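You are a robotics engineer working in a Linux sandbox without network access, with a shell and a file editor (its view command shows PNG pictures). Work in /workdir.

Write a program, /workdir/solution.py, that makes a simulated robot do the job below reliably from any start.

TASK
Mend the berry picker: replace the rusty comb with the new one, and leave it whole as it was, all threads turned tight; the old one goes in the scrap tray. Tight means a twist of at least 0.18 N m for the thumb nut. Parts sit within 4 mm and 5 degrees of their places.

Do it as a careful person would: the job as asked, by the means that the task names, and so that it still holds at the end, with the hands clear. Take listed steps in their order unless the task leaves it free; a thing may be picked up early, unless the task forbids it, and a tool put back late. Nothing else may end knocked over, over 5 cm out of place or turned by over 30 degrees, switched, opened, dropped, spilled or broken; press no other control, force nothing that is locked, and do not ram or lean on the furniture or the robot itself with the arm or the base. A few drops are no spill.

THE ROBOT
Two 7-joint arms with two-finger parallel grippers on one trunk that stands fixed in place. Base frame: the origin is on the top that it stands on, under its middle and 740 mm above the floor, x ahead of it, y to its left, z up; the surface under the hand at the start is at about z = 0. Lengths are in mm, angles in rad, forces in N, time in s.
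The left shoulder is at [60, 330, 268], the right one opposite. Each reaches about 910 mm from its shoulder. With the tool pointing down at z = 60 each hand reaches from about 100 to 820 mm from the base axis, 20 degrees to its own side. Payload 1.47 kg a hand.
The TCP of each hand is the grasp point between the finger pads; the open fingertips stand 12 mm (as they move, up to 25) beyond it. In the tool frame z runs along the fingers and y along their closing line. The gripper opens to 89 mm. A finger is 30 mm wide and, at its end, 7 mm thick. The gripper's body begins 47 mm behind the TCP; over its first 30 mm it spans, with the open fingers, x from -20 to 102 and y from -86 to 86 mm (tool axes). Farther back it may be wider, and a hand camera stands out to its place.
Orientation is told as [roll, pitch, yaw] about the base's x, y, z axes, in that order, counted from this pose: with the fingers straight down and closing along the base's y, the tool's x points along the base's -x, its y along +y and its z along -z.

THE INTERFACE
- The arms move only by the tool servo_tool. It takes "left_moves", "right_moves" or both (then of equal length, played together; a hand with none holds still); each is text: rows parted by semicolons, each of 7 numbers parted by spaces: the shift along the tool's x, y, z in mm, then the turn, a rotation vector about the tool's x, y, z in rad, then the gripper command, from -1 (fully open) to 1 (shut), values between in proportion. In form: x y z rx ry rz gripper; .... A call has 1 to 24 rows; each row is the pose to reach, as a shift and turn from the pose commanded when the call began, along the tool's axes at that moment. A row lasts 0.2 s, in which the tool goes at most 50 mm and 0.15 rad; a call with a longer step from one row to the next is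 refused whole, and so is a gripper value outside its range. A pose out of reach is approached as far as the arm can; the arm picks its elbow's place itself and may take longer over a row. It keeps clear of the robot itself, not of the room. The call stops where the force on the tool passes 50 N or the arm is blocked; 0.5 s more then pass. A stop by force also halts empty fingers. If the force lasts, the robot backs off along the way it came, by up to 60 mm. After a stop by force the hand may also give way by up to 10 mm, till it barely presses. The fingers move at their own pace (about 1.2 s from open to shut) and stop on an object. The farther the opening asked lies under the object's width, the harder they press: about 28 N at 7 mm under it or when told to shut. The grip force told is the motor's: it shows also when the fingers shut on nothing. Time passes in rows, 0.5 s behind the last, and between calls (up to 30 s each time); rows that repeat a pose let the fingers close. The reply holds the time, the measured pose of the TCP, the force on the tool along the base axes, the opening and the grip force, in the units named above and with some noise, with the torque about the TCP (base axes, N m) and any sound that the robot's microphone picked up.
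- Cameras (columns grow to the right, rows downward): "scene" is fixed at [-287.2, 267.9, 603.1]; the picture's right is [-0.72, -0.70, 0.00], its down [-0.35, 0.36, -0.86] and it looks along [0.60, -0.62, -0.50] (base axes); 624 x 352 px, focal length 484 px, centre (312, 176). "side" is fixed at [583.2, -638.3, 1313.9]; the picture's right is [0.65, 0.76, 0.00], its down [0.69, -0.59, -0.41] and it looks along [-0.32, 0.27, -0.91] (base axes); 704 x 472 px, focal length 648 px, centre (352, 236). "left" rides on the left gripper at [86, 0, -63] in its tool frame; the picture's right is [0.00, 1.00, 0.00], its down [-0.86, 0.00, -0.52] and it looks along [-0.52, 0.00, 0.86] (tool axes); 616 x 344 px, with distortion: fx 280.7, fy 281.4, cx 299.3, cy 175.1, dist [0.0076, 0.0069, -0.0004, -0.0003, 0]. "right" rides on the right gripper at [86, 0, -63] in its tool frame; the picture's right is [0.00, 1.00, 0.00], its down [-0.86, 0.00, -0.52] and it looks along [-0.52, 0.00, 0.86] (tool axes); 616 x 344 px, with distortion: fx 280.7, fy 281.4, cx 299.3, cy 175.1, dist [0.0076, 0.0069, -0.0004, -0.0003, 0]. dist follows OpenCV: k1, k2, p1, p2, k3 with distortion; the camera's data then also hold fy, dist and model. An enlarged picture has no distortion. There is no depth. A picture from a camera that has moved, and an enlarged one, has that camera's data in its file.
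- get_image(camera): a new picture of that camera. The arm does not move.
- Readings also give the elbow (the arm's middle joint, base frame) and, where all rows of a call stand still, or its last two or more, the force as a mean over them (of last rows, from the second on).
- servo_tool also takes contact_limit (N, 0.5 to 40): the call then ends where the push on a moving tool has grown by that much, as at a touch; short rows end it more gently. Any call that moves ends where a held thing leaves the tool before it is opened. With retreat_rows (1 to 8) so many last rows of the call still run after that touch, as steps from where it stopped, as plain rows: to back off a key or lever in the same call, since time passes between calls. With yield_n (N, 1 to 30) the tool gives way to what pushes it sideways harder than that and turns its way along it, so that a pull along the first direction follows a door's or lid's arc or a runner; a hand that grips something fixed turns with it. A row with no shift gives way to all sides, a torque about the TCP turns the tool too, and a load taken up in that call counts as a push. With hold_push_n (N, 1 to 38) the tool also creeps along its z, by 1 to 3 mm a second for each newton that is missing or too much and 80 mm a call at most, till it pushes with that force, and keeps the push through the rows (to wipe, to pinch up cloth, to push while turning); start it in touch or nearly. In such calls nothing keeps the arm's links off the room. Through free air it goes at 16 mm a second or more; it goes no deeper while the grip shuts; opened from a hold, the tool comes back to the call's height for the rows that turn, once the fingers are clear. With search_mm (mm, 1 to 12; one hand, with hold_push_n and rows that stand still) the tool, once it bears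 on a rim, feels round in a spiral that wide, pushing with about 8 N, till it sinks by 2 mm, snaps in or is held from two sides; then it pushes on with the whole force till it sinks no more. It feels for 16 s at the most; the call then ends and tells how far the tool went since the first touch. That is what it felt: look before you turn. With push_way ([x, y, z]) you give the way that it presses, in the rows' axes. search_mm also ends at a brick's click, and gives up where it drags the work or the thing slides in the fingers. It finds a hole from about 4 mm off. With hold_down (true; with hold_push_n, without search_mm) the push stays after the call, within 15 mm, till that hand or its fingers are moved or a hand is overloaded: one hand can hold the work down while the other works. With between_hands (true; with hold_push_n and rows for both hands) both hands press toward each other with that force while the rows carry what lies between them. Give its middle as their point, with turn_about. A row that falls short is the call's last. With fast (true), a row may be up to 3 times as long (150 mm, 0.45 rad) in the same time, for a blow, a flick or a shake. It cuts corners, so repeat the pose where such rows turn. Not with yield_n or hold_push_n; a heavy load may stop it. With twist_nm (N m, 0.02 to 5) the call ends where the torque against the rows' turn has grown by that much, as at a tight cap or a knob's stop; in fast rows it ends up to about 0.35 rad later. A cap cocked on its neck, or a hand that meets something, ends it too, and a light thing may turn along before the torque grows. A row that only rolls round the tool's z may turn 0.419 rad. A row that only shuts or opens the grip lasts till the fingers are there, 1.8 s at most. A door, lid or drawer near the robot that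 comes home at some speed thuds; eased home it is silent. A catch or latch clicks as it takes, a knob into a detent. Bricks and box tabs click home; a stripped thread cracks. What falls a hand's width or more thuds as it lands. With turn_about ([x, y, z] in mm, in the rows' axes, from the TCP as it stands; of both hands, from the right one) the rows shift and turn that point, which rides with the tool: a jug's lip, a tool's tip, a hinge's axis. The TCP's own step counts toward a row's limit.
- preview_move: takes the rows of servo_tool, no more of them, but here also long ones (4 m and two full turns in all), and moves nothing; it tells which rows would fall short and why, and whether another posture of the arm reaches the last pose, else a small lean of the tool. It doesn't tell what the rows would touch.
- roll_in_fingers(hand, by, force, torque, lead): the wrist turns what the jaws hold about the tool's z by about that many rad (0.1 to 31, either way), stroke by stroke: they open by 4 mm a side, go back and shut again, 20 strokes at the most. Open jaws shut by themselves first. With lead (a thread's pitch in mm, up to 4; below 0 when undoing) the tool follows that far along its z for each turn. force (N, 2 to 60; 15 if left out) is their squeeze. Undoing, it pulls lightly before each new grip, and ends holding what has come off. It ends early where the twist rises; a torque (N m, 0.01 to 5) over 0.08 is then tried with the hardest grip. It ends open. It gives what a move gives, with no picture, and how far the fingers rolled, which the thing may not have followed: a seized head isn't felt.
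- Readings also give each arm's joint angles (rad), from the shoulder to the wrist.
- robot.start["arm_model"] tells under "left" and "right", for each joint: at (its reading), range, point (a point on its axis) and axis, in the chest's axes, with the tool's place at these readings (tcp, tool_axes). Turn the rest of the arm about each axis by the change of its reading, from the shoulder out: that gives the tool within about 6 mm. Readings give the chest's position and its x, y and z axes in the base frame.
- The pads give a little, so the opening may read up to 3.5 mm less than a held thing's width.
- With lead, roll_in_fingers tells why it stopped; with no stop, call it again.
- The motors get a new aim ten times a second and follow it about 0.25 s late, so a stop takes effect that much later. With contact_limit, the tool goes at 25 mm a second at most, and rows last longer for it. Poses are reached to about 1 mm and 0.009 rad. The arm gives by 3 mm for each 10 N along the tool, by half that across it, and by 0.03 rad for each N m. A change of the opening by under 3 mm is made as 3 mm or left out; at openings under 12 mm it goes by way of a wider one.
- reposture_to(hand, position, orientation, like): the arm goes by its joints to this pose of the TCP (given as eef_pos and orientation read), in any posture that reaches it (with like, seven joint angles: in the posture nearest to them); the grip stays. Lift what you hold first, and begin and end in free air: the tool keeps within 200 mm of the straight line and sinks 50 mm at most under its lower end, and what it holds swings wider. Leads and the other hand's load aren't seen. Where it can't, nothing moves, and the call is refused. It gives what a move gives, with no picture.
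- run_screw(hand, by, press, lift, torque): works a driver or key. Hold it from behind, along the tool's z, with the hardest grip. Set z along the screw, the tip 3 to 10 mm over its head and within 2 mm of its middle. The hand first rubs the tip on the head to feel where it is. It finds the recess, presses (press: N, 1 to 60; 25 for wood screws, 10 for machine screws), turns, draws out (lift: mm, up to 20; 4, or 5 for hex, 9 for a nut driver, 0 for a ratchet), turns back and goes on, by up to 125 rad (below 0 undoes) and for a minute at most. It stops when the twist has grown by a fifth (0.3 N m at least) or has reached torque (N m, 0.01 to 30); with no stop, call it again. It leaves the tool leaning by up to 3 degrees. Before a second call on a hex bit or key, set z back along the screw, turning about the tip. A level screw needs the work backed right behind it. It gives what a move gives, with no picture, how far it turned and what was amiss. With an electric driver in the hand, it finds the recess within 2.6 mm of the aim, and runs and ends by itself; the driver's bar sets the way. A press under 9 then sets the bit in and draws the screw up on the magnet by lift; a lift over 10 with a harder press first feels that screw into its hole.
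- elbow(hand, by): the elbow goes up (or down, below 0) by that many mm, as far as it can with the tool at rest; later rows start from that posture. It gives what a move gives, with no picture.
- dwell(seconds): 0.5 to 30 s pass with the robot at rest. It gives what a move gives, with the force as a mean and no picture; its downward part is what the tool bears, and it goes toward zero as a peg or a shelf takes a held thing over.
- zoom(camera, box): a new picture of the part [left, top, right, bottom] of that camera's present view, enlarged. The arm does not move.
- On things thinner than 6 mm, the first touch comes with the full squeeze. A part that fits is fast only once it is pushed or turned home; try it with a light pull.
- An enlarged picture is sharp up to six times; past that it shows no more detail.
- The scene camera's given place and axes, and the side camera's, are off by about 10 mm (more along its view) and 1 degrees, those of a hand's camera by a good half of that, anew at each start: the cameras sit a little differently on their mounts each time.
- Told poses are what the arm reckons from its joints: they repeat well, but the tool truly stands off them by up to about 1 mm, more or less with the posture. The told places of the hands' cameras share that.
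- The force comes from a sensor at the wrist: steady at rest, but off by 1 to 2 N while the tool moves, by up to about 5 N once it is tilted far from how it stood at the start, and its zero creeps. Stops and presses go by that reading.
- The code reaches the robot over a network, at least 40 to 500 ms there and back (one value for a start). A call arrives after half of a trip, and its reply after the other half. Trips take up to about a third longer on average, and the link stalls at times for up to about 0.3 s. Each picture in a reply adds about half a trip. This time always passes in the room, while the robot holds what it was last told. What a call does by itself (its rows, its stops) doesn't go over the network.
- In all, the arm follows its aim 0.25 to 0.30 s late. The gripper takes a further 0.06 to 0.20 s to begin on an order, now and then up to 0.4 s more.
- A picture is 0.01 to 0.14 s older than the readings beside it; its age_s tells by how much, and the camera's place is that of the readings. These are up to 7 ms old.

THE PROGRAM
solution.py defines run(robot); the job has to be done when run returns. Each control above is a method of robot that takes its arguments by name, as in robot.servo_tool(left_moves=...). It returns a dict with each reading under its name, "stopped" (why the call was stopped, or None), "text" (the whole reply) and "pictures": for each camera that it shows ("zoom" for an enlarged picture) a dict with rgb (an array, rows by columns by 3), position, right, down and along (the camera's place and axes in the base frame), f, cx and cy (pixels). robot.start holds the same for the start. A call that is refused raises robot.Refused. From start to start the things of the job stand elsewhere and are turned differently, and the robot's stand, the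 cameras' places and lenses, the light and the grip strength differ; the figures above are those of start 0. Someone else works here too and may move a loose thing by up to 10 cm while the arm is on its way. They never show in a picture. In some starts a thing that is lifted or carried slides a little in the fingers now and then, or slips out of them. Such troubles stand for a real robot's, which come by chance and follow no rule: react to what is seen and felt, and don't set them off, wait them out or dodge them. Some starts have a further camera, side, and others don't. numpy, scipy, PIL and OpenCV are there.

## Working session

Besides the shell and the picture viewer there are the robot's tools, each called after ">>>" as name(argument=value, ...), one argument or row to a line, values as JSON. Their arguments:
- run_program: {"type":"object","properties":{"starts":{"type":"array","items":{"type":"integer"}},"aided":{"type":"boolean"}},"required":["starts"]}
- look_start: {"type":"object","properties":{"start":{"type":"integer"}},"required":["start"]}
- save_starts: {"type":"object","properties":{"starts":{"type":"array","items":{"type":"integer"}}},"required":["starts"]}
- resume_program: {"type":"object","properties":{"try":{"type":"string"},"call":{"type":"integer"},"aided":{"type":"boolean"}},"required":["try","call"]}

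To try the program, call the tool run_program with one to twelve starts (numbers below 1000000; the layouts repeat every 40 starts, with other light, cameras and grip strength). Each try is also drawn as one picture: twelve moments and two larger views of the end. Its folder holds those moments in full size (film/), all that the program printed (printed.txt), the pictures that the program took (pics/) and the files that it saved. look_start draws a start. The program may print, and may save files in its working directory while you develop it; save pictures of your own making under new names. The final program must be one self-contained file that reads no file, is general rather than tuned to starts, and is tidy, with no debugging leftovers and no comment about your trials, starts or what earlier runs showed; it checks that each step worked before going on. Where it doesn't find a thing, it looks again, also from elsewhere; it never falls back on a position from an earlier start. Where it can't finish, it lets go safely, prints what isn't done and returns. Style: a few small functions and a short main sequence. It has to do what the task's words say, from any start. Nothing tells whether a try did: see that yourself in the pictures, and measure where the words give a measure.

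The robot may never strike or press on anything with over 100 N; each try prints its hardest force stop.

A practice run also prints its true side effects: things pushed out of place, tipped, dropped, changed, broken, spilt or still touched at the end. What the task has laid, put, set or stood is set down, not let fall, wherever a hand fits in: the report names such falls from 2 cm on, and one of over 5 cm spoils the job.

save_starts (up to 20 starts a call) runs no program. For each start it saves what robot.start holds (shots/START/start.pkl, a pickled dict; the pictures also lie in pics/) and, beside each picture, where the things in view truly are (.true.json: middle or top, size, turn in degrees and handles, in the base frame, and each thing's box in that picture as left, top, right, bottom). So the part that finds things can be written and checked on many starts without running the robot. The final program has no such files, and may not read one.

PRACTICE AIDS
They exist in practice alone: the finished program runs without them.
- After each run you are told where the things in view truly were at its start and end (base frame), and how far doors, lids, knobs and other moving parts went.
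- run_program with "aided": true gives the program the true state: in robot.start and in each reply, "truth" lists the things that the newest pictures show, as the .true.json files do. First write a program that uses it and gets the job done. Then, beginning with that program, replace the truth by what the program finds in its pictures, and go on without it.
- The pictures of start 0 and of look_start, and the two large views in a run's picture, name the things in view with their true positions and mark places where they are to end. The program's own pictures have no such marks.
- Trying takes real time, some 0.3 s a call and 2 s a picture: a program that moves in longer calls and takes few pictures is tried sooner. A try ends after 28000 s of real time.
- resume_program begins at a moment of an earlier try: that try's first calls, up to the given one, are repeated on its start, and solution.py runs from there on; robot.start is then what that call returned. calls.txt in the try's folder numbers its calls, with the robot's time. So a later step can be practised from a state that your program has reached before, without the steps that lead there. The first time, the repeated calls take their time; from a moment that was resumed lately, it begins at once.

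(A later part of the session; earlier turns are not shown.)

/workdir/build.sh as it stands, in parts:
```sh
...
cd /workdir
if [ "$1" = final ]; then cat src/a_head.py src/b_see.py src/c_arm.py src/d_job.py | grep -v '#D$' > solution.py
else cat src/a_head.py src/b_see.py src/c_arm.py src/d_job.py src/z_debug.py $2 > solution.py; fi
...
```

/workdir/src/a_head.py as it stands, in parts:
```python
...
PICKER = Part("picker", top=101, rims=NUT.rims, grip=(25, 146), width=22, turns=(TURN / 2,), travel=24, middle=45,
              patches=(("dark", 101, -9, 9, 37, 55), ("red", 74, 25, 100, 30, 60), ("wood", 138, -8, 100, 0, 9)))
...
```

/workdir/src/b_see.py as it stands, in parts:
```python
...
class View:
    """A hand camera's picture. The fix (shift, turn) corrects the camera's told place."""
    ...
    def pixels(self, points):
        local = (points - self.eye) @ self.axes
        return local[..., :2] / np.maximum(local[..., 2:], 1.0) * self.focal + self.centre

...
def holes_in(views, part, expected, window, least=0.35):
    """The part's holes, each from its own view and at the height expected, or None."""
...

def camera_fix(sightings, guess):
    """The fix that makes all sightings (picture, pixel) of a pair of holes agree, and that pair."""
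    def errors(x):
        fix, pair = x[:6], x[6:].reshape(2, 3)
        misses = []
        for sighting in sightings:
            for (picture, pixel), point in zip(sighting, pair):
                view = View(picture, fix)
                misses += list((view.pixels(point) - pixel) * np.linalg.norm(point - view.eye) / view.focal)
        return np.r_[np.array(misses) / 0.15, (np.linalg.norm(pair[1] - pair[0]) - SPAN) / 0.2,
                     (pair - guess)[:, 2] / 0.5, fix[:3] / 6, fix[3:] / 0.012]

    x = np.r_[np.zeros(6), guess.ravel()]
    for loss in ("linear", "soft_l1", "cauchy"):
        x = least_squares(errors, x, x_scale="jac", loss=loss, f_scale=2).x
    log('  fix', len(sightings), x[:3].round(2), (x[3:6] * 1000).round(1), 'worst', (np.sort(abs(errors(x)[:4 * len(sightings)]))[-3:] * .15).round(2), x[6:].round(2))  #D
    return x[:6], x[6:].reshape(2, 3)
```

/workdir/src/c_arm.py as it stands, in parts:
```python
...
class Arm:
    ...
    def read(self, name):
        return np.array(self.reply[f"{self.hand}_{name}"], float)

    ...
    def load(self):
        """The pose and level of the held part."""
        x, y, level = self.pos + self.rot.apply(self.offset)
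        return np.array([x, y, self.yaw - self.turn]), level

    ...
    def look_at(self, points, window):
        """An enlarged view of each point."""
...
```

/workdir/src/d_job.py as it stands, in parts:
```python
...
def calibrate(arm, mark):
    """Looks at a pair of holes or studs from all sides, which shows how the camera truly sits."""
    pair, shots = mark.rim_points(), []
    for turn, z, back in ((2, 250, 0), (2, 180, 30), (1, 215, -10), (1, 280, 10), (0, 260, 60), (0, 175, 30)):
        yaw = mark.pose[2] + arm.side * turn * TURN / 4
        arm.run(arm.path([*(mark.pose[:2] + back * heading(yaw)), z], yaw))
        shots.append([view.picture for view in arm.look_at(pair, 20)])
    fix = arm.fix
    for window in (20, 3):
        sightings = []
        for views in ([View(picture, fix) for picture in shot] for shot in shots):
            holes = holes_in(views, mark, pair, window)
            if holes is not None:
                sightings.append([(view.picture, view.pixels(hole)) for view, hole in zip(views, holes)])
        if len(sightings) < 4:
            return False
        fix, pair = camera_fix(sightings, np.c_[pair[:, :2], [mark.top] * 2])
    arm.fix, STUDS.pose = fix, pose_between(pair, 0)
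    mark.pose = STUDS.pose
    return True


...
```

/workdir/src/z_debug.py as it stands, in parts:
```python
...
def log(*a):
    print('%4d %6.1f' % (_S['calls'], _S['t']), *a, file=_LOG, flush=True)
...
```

```bash
cd /workdir && cat dev/zm.py; grep -n -E 'holes new comb|TROUBLE|DROP|== 6|== 7' runs/030_start57/log.txt | head -20; grep -h -E 'holes (new|rusty) comb' runs/029_*/log.txt runs/030_*/log.txt | wc -l; for r in runs/029_* runs/030_*; do echo $r $(awk '/grasp new comb/{f=1} /== (7|8) /&&f{exit} f&&/holes new comb/{print $6}' $r/log.txt | head -4); done
```

```text
import sys,pickle,cv2,numpy as np
# zm.py out cols size files : plan views round the expected point
out,cols,size=sys.argv[1],int(sys.argv[2]),int(sys.argv[3]); T=[]
for f in sys.argv[4:]:
    d=pickle.load(open(f,'rb')); im=d['pic']['rgb'][...,::-1]
    h,w=im.shape[:2]; s=size/max(h,w); im=cv2.resize(im,None,fx=s,fy=s,interpolation=cv2.INTER_AREA)
    t=np.zeros((size,size,3),np.uint8); t[:im.shape[0],:im.shape[1]]=im[:size,:size]
    l=(d['point']-d['eye'])@d['axes']; p=(l[:2]/l[2]*d['pic']['f']+[d['pic']['cx'],d['pic']['cy']])*s
    cv2.drawMarker(t,(int(p[0]),int(p[1])),(0,255,0),0,8)
    cv2.putText(t,f.split('runs/')[-1].replace('start','s')[:-4],(3,12),0,.4,(0,255,255),1); T.append(t)
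while len(T)%cols: T.append(0*T[0])
cv2.imwrite(out,np.vstack([np.hstack(T[i:i+cols]) for i in range(0,len(T),cols)]))
239: 270  551.9 == 6 fit
244: 286  577.0   holes new comb 0.79 [[0.85, 0.26], [0.73, 0.25]] [[2.12, -3.12], [4.88, 5.25]] 91.93
246: 291  584.1   holes new comb 0.74 [[0.78, 0.18], [0.7, 0.17]] [[0.0, -0.25], [0.12, -0.38]] 91.84
255: 304  598.5   holes new comb 0.47 [[0.32, 0.26], [0.19, 0.17]] None None
263: 311  606.1   holes new comb 0.47 [[0.25, 0.21], [0.3, 0.23]] None None
282: 327  622.6   holes new comb 0.47 [[0.2, 0.2], [0.25, 0.22]] None None
284: 332  627.5   holes new comb 0.47 [[0.19, 0.18], [0.19, 0.18]] None None
289: 335  635.6   TROUBLE the new comb has slipped out [207.6, -238.5, 40.8] [0.007, -0.002, 2.778] F[0.1, -0.3, 0.1] T[0.06, 0.03, -0.01] w0.0 g23.3 
295: 353  657.6   TROUBLE the studs are not to be seen [167.6, -50.7, 190.1] [0.002, -0.005, 1.565] F[0.0, -0.3, -0.1] T[0.04, 0.01, -0.01] w41.2 g0.0 
301: 371  676.0   TROUBLE the studs are not to be seen [167.7, -50.4, 190.5] [0.002, -0.002, 1.562] F[0.2, -0.6, 0.2] T[0.09, 0.04, 0.0] w41.2 g0.1 
307: 389  694.3   TROUBLE the studs are not to be seen [167.6, -50.5, 190.0] [0.002, 0.004, 1.563] F[0.1, -0.7, 0.4] T[0.1, 0.02, 0.0] w41.2 g0.2 
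313: 407  712.7   TROUBLE the studs are not to be seen [167.9, -50.8, 189.3] [-0.002, 0.005, 1.572] F[0.0, -0.7, 0.4] T[0.11, 0.01, 0.0] w41.2 g0.0 
319: 425  731.3   TROUBLE the studs are not to be seen [167.6, -50.6, 190.6] [0.0, -0.001, 1.566] F[-0.3, -0.8, 0.2] T[0.11, -0.03, 0.0] w41.2 g0.0 
325: 443  749.5   TROUBLE the studs are not to be seen [168.4, -50.7, 190.5] [0.0, 0.005, 1.571] F[-0.1, -1.1, 0.0] T[0.17, -0.02, 0.0] w41.2 g0.1 
331: 461  767.7   TROUBLE the studs are not to be seen [167.3, -50.7, 189.9] [0.002, 0.002, 1.567] F[-0.4, -0.8, 0.5] T[0.13, -0.05, 0.0] w41.2 g0.0 
163
runs/029_start42 0.48 0.47
runs/029_start43 0.55 0.56
runs/029_start44 0.61 0.61
runs/029_start45 0.59 0.64
runs/029_start49 0.60 0.64
runs/029_start50 0.61 0.35 0.35 0.35
runs/029_start51 0.60 0.60
runs/029_start54 0.60 0.61
runs/029_start56 0.63 0.57
runs/029_start61
runs/029_start74 0.47 0.47 0.47
runs/029_start75 0.59 0.59
runs/030_start43 0.57 0.55
runs/030_start46
runs/030_start47 0.65 0.64
runs/030_start52
runs/030_start53
runs/030_start55 0.63 0.65
runs/030_start57 0.47 0.47 0.47 0.47
runs/030_start59 0.58 0.56
runs/030_start64 0.58 0.56 0.35 0.37
runs/030_start66
runs/030_start67 0.64 0.58
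runs/030_start75
```

```bash
cd /workdir && grep -n -E 'holes new comb' runs/029_start74/log.txt | cut -c1-140; python3 dev/zm.py /tmp/a.png 4 300 runs/030_start57/z030[34].pkl runs/030_start57/z031[01].pkl runs/029_start42/z037[78].pkl runs/029_start42/z038[45].pkl $(for c in $(awk '/grasp new comb/{f=1} f&&/holes new comb/{print $1}' runs/029_start74/log.txt | head -2); do printf "runs/029_start74/z%04d.pkl runs/029_start74/z%04d.pkl " $((c-1)) $c; done)
```

```text
233: 292  574.7   holes new comb 0.79 [[0.83, 0.27], [0.76, 0.29]] [[5.25, 0.75], [2.75, 2.88]] 91.89
235: 297  581.7   holes new comb 0.75 [[0.8, 0.22], [0.71, 0.18]] [[-0.38, 0.25], [-0.12, 0.38]] 91.74
243: 310  596.0   holes new comb 0.47 [[0.57, 0.5], [0.35, 0.33]] None None
247: 317  605.5   holes new comb 0.47 [[0.48, 0.44], [0.4, 0.35]] None None
262: 331  617.1   holes new comb 0.47 [[0.48, 0.27], [0.51, 0.38]] None None
```

View /tmp/a.png

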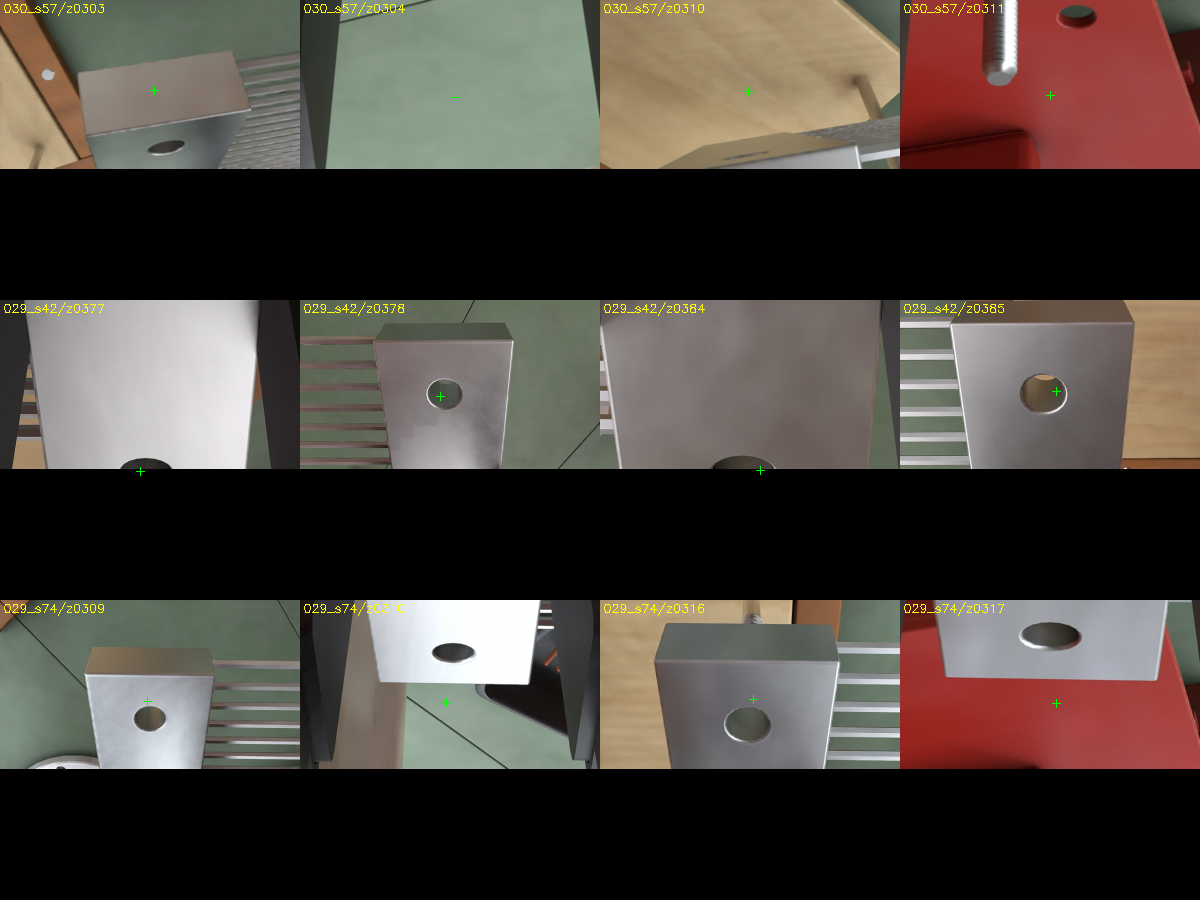

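```bash
cd /workdir && python3 - <<'E'
import glob,re,ast,numpy as np
for f in sorted(glob.glob('runs/02[5-9]_*/log.txt')+glob.glob('runs/030_*/log.txt')):
    L=open(f).read().split('\n'); held=None
    for i,l in enumerate(L):
        m=re.search(r'grasp (.*?) \[',l)
        if m: held=m.group(1)
        if '==' in l or 'TROUBLE' in l or 'DROP' in l: held=None
        m=re.search(r'in hand (.*?) (\[\[.*?\]\])',l)
        if m:
            d=np.array(ast.literal_eval(m.group(2)))
            if abs(d).max()>2.6: print(f[5:16],l[:12],'SLID',m.group(1),d.tolist())
        m=re.search(r'holes (.*?) 0.47 (.*) None None',l)
        if m and held and not any('slipped' in x for x in L[i:i+4]): print(f[5:16],l[:12],'UNSEEN',m.group(1),m.group(2))
E
```

```text
027_start44  133  205.2  SLID picker [[3.35, 0.93, -1.51], [5.61, 0.96, -1.52]]
027_start44  311  461.7  SLID picker [[2.24, 1.05, -2.0], [4.23, 1.16, -1.99]]
027_start75  128  184.2  SLID picker [[3.18, 1.53, -2.27], [4.77, 1.55, -2.27]]
027_start75  189  261.0  SLID picker [[1.49, 1.57, -2.01], [3.03, 1.56, -2.02]]
027_start75  250  335.9  SLID picker [[3.0, 1.81, -2.27], [4.52, 1.77, -2.28]]
027_start75  368  487.1  SLID picker [[0.99, 0.72, -1.0], [4.3, 0.81, -1.01]]
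028_start44  127  201.3  SLID picker [[1.68, 0.73, -2.76], [1.67, 0.77, -2.76]]
028_start44  159  245.3  SLID picker [[2.66, 0.85, -2.77], [2.65, 0.89, -2.77]]
028_start44  217  324.7  SLID picker [[2.76, 0.69, -1.77], [2.76, 0.6, -1.77]]
029_start42  385  821.1  UNSEEN new comb [[0.4, 0.2], [0.52, 0.24]]
029_start50  149  275.4  UNSEEN thumb nut [[0.43, 0.24]]
029_start61  221  557.0  SLID handle [[1.31, -0.01, 4.75], [1.65, -0.06, 4.75]]
029_start74  310  596.0  UNSEEN new comb [[0.57, 0.5], [0.35, 0.33]]
029_start74  317  605.5  UNSEEN new comb [[0.48, 0.44], [0.4, 0.35]]
030_start43  254  613.9  UNSEEN hood [[0.46, 0.32], [0.47, 0.28]]
030_start47  618 1205.7  UNSEEN thumb nut [[0.22, 0.22]]
030_start47  622 1210.3  UNSEEN thumb nut [[0.23, 0.23]]
030_start47  635 1241.2  UNSEEN thumb nut [[0.35, 0.35]]
030_start47  640 1251.0  UNSEEN thumb nut [[0.34, 0.32]]
030_start47  646 1260.7  UNSEEN thumb nut [[0.32, 0.21]]
030_start52  143  271.8  UNSEEN thumb nut [[0.3, 0.17]]
030_start52  349  669.6  SLID handle [[2.22, 5.79, 3.54], [-1.37, 5.68, 3.54]]
030_start57  304  598.5  UNSEEN new comb [[0.32, 0.26], [0.19, 0.17]]
030_start57  311  606.1  UNSEEN new comb [[0.25, 0.21], [0.3, 0.23]]
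030_start57  327  622.6  UNSEEN new comb [[0.2, 0.2], [0.25, 0.22]]
030_start57  332  627.5  UNSEEN new comb [[0.19, 0.18], [0.19, 0.18]]
030_start64  571  942.4  UNSEEN new comb [[0.53, 0.18], [0.46, 0.37]]
030_start64  578  947.5  UNSEEN new comb [[0.52, 0.15], [0.45, 0.38]]
```

```bash
cd /workdir && for f in runs/0[12]*_start*/log.txt runs/030_*/log.txt; do awk -v r=${f:5:12} '/DROP/{d=$1} /^ *[0-9]+ +[0-9.]+ == /{s=$4" "$5} /TROUBLE/{ if(!(seen[s]++) && !(d && $1-d<12)) print r, s, substr($0,1,150)}' $f; done | sed -E 's/ +/ /g; s/ F\[.*//' | tail -50
```

```text
021_start0/l 9 handle 383 744.4 TROUBLE the left hand did not get to [199. -99. 180.] [278.9, -44.5, 179.6] [0.005, -0.005, 0.251]
022_start42/ 1 thumb 188 376.4 TROUBLE the left hand did not get to [291. 182. 190.] [297.2, 124.6, 189.7] [0.002, 0.004, 1.545]
022_start42/ 7 hood 535 1052.6 TROUBLE the hood did not go onto the studs [189.0, 94.9, 190.5] [-0.003, 0.0, 0.263]
022_start43/ 5 scrap 242 612.7 TROUBLE the rusty comb did not come off the studs [220.0, 250.1, 79.0] [0.003, 0.002, -1.566]
022_start45/ 5 scrap 242 519.5 TROUBLE the rusty comb did not come off the studs [218.8, 250.2, 90.2] [0.007, -0.005, -1.558]
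022_start48/ 8 handle 429 789.9 TROUBLE the handle has slipped out [385.0, -18.1, 179.9] [0.0, -0.002, 0.53]
022_start49/ 4 hood 189 437.4 TROUBLE the right hand did not get to [262. 249. 190.] [265.8, 249.8, 190.6] [-0.003, 0.002, 0.009]
022_start49/ 5 scrap 258 534.5 TROUBLE the rusty comb did not come off the studs [218.4, 248.9, 81.8] [-0.005, -0.003, 1.581]
022_start54/ 5 scrap 262 536.6 TROUBLE the right hand did not get to [ 274. -510. 140.] [296.5, -477.6, 140.2] [0.005, 0.003, -1.325]
022_start61/ 1 thumb 91 252.1 TROUBLE the thumb nut has slipped out [432.6, -417.7, 56.9] [-0.004, -0.002, 2.557]
022_start61/ 2 thumb 160 391.2 TROUBLE the right hand did not get to [219. 296. 232.] [222.0, 298.6, 228.4] [0.002, -0.008, -1.575]
022_start74/ 6 new 394 682.5 TROUBLE there is no room for the new comb [429.7, 279.3, 139.9] [0.001, 0.002, 2.374]
027_start44/ 1 turn_round 108 174.9 TROUBLE the picker does not sit in its frame [284.5, 253.9, 196.0] [0.0, 0.009, -0.049]
027_start75/ 1 turn_round 105 159.3 TROUBLE the picker does not sit in its frame [282.4, 253.3, 196.1] [-0.002, -0.002, -0.058]
028_start44/ 1 turn_round 100 168.3 TROUBLE the picker does not sit in its frame [278.8, 250.1, 196.0] [0.002, 0.002, -0.006]
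029_start43/ 6 scrap 306 731.8 TROUBLE the rusty comb is not in the tray [330.0, 150.7, 380.1] [0.007, 0.3, -3.136]
029_start43/ 12 turn_round 681 1550.6 TROUBLE the picker does not sit in its frame [245.8, 250.7, 195.7] [-0.002, -0.008, -3.14]
029_start44/ 3 remove 162 367.4 TROUBLE the nut is not on its stud [307.6, 204.8, 219.5] [0.0, -0.003, -1.559]
029_start45/ 6 scrap 272 557.0 TROUBLE the right hand did not get to [310. 250. 190.] [308.3, 250.1, 186.1] [0.005, -0.004, -1.56]
029_start45/ 8 fit 380 715.3 TROUBLE the right hand did not get to [ 339. -366. 199.] [342.2, -366.4, 196.8] [-0.005, 0.005, -1.435]
029_start50/ 7 fit 338 651.1 TROUBLE the right hand did not get to [265. 248. 153.] [265.2, 248.5, 153.1] [-0.005, 0.005, -1.596]
029_start54/ 1 remove 90 213.7 TROUBLE the thumb nut has slipped out [292.7, 175.3, 138.4] [0.007, -0.004, 1.676]
029_start54/ 6 fit 344 663.4 TROUBLE the left hand did not get to a height of 300 [214.2, -327.0, 271.2] [0.002, 0.004, 1.864]
029_start61/ 6 scrap 282 680.6 TROUBLE the rusty comb has slipped out [309.9, 249.6, 150.8] [-0.002, 0.004, 1.573]
029_start74/ 6 fit 320 608.3 TROUBLE the left hand did not get to [ 172. -101. 131.] [171.9, -102.7, 135.2] [0.002, 0.002, 1.581]
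029_start75/ 11 fit 544 1161.8 TROUBLE the jaws did not shut squarely on the thumb nut [416.2, -452.7, 28.1] [0.0, 0.002, -2.262]
029_start75/ 12 turn_round 661 1458.2 TROUBLE the right hand did not get to a height of 150 [284.6, 250.0, 147.4] [0.004, 0.005, 0.007]
030_start52/ 4 remove 214 463.7 TROUBLE the handle has slipped out [279.5, 248.4, 192.1] [0.002, 0.002, 3.138]
030_start55/ 5 scrap 300 622.5 TROUBLE the rusty comb has slipped out [335.0, -496.4, 44.9] [-0.007, 0.0, -1.958]
030_start55/ 7 fit 464 865.1 TROUBLE the hood did not go onto the studs [189.4, 93.4, 189.4] [-0.002, -0.002, 0.259]
030_start57/ 6 fit 335 635.6 TROUBLE the new comb has slipped out [207.6, -238.5, 40.8] [0.007, -0.002, 2.778]
030_start59/ 10 fit 1482 1915.9 TROUBLE the thumb nut is not to be found within reach [235.5, 164.8, 282.0] [0.002, 0.298, 3.138]
```

```bash
cd /workdir && python3 - <<'E'
import glob,re,numpy as np,collections
D=collections.defaultdict(list)
for f in sorted(glob.glob('runs/029_*/log.txt')+glob.glob('runs/030_*/log.txt')):
    L=open(f).read().split('\n')
    for i,l in enumerate(L):
        m=re.search(r'holes (.*?) (0\.\d\d) ',l)
        if m and 'None' not in l and re.search(r' feel \S+ True',L[i-1]+L[i-2]) and 'in hand' not in L[i+1]: D[m.group(1)].append(float(m.group(2)))
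for k,v in D.items(): print(k,len(v),sorted(v)[:22],np.median(v))
E
```

```text
thumb nut 304 [0.37, 0.38, 0.38, 0.39, 0.39, 0.46, 0.46, 0.51, 0.51, 0.53, 0.54, 0.54, 0.55, 0.55, 0.55, 0.56, 0.56, 0.57, 0.57, 0.57, 0.57, 0.58] 0.69
new comb 43 [0.36, 0.36, 0.37, 0.38, 0.69, 0.7, 0.71, 0.72, 0.72, 0.72, 0.72, 0.73, 0.74, 0.74, 0.74, 0.75, 0.75, 0.76, 0.76, 0.76, 0.77, 0.77] 0.77
hood 37 [0.68, 0.68, 0.69, 0.69, 0.69, 0.69, 0.69, 0.7, 0.7, 0.7, 0.7, 0.71, 0.71, 0.71, 0.71, 0.71, 0.71, 0.72, 0.72, 0.72, 0.73, 0.73] 0.72
handle 34 [0.38, 0.4, 0.78, 0.78, 0.78, 0.79, 0.79, 0.79, 0.79, 0.79, 0.79, 0.79, 0.79, 0.79, 0.79, 0.8, 0.8, 0.8, 0.8, 0.81, 0.81, 0.81] 0.8
picker 90 [0.49, 0.5, 0.5, 0.51, 0.51, 0.51, 0.51, 0.51, 0.52, 0.52, 0.53, 0.53, 0.54, 0.54, 0.54, 0.56, 0.56, 0.57, 0.57, 0.57, 0.57, 0.57] 0.665
rusty comb 2 [0.69, 0.77] 0.73
```

```bash
cd /workdir && cp -r src src_030 && python3 - <<'E'
import re
def sub(f,a,b):
    s=open(f).read(); assert s.count(a)==1,(f,a,s.count(a)); open(f,'w').write(s.replace(a,b))
A,B,C,D=('src/a_head.py','src/b_see.py','src/c_arm.py','src/d_job.py')
# --- calibration
sub(B,'''def camera_fix(sightings, guess):''','''def sightings_in(shots, fix, mark, pair, window, least=0.35):
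    """The (picture, pixel) of both of a pair of holes, for each shot that shows them."""
    sightings = []
    for views in ([View(picture, fix) for picture in shot] for shot in shots):
        holes = holes_in(views, mark, pair, window, least)
        if holes is not None:
            sightings.append([(view.picture, view.pixels(hole)) for view, hole in zip(views, holes)])
    return sightings


def camera_fix(sightings, guess):''')
sub(B,'fix[:3] / 6,','fix[:3] / [6, 6, 12],')
sub(D,'''        shots.append([view.picture for view in arm.look_at(pair, 20)])
    fix = arm.fix
    for window in (20, 3):
        sightings = []
        for views in ([View(picture, fix) for picture in shot] for shot in shots):
            holes = holes_in(views, mark, pair, window)
            if holes is not None:
                sightings.append([(view.picture, view.pixels(hole)) for view, hole in zip(views, holes)])
        if len(sightings) < 4:''','''        shots.append([view.picture for view in arm.look_at(pair, 26)])
    fix = max((arm.fix + [0, 0, depth, 0, 0, 0] for depth in (0, 10, -10, 20, -20)),
              key=lambda fix: len(sightings_in(shots, fix, mark, pair, 26, least=0.45)))
    for window in (26, 3):
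        sightings = sightings_in(shots, fix, mark, pair, window)
        if len(sightings) < 4:''')
E
cat > dev/t11.py <<'E'
import sys,glob,pickle,re,time,numpy as np
src=''.join(open(f'/workdir/src/{n}.py').read() for n in ('a_head','b_see'))
def log(*a):
    if a[0]=='  fix': print(*a)
np.set_printoptions(suppress=True,linewidth=200,precision=2)
exec(src)
for r in sys.argv[1:]:
    L=open(f'runs/{r}/log.txt').read().split('\n')
    c=int([l for l in L if 'holes picker' in l][0].split()[0])
    zs=[z for z in sorted(glob.glob(f'runs/{r}/z*.pkl')) if int(z[-8:-4])<=c][-12:]
    d=[pickle.load(open(z,'rb')) for z in zs]
    shots=[[d[i]['pic'],d[i+1]['pic']] for i in range(0,12,2)]; pair=np.array([d[0]['point'],d[1]['point']])
    t=time.time()
    fixes=[np.r_[0,0,z,0,0,0.] for z in (0,10,-10,20,-20)]
    n=[len(sightings_in(shots,f,PICKER,pair,26,0.45)) for f in fixes]; fix=fixes[int(np.argmax(n))]
    print(r,n,round(time.time()-t,1))
    for w in (26,3):
        s=sightings_in(shots,fix,PICKER,pair,w)
        if len(s)<4: print('FAIL',len(s)); break
        fix,pair=camera_fix(s,np.c_[pair[:,:2],[101]*2])
E
python3 dev/t11.py 030_start66 029_start42 029_start44 029_start74 030_start57 030_start75
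```

```text
030_start66 [0, 0, 0, 0, 5] 4.6
  fix 6 [ -1.93   4.97 -25.17] [-5.8 -0.5  7.6] worst [0.13 0.16 0.22] [ 170.84 -146.27  100.93  170.84  -54.33  101.05]
  fix 6 [ -1.95   4.95 -24.92] [-5.7 -0.4  7.5] worst [0.17 0.18 0.29] [ 170.8  -146.24  100.97  170.79  -54.34  100.99]
029_start42 [0, 5, 0, 5, 0] 4.7
  fix 5 [ 2.34 -4.54 12.2 ] [ 12.4 -11.9   5.8] worst [0.1  0.1  0.13] [ 169.35 -146.74  101.08  169.27  -54.82  100.95]
  fix 6 [ 2.76 -4.16 11.96] [ 14.  -13.5   3.7] worst [0.15 0.16 0.18] [ 169.45 -146.85  101.08  169.23  -54.85  100.95]
029_start44 [6, 4, 2, 0, 0] 4.6
  fix 6 [-2.77  2.65  2.39] [-2.9 -7.8 -7.7] worst [0.07 0.1  0.13] [219.34 204.62 101.   219.02 296.65 100.99]
  fix 6 [-2.61  2.62  2.35] [-3.  -8.5 -7.9] worst [0.12 0.12 0.15] [219.3  204.63 100.97 219.02 296.63 101.02]
029_start74 [5, 0, 6, 0, 5] 4.4
  fix 6 [-0.35  4.43 -6.21] [-8.3 13.5 -0.1] worst [0.13 0.14 0.15] [ 171.93 -146.72  101.11  172.1   -54.75  100.87]
  fix 6 [-0.23  4.32 -6.21] [-8.8 13.  -0.6] worst [0.12 0.16 0.16] [ 171.95 -146.71  101.08  172.09  -54.76  100.9 ]
030_start57 [6, 3, 6, 0, 3] 4.2
  fix 6 [-1.88 -5.93 -7.35] [-3.5  1.7  9.3] worst [0.16 0.19 0.28] [ 168.48 -146.62  101.03  168.8   -54.69  100.97]
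  fix 6 [-1.79 -5.9  -7.31] [-3.5  0.9 10.7] worst [0.16 0.16 0.24] [ 168.42 -146.59  101.02  168.91  -54.7   100.98]
030_start75 [6, 6, 3, 0, 0] 4.6
  fix 6 [ 5.08 -2.65  1.31] [ 2.2 -3.2 -2.4] worst [0.13 0.15 0.16] [219.99 204.07 101.02 219.81 296.14 100.99]
  fix 6 [ 5.12 -2.58  1.45] [ 2.6 -3.6 -1.9] worst [0.1  0.1  0.13] [219.93 204.12 101.01 219.82 296.16 101.  ]
```

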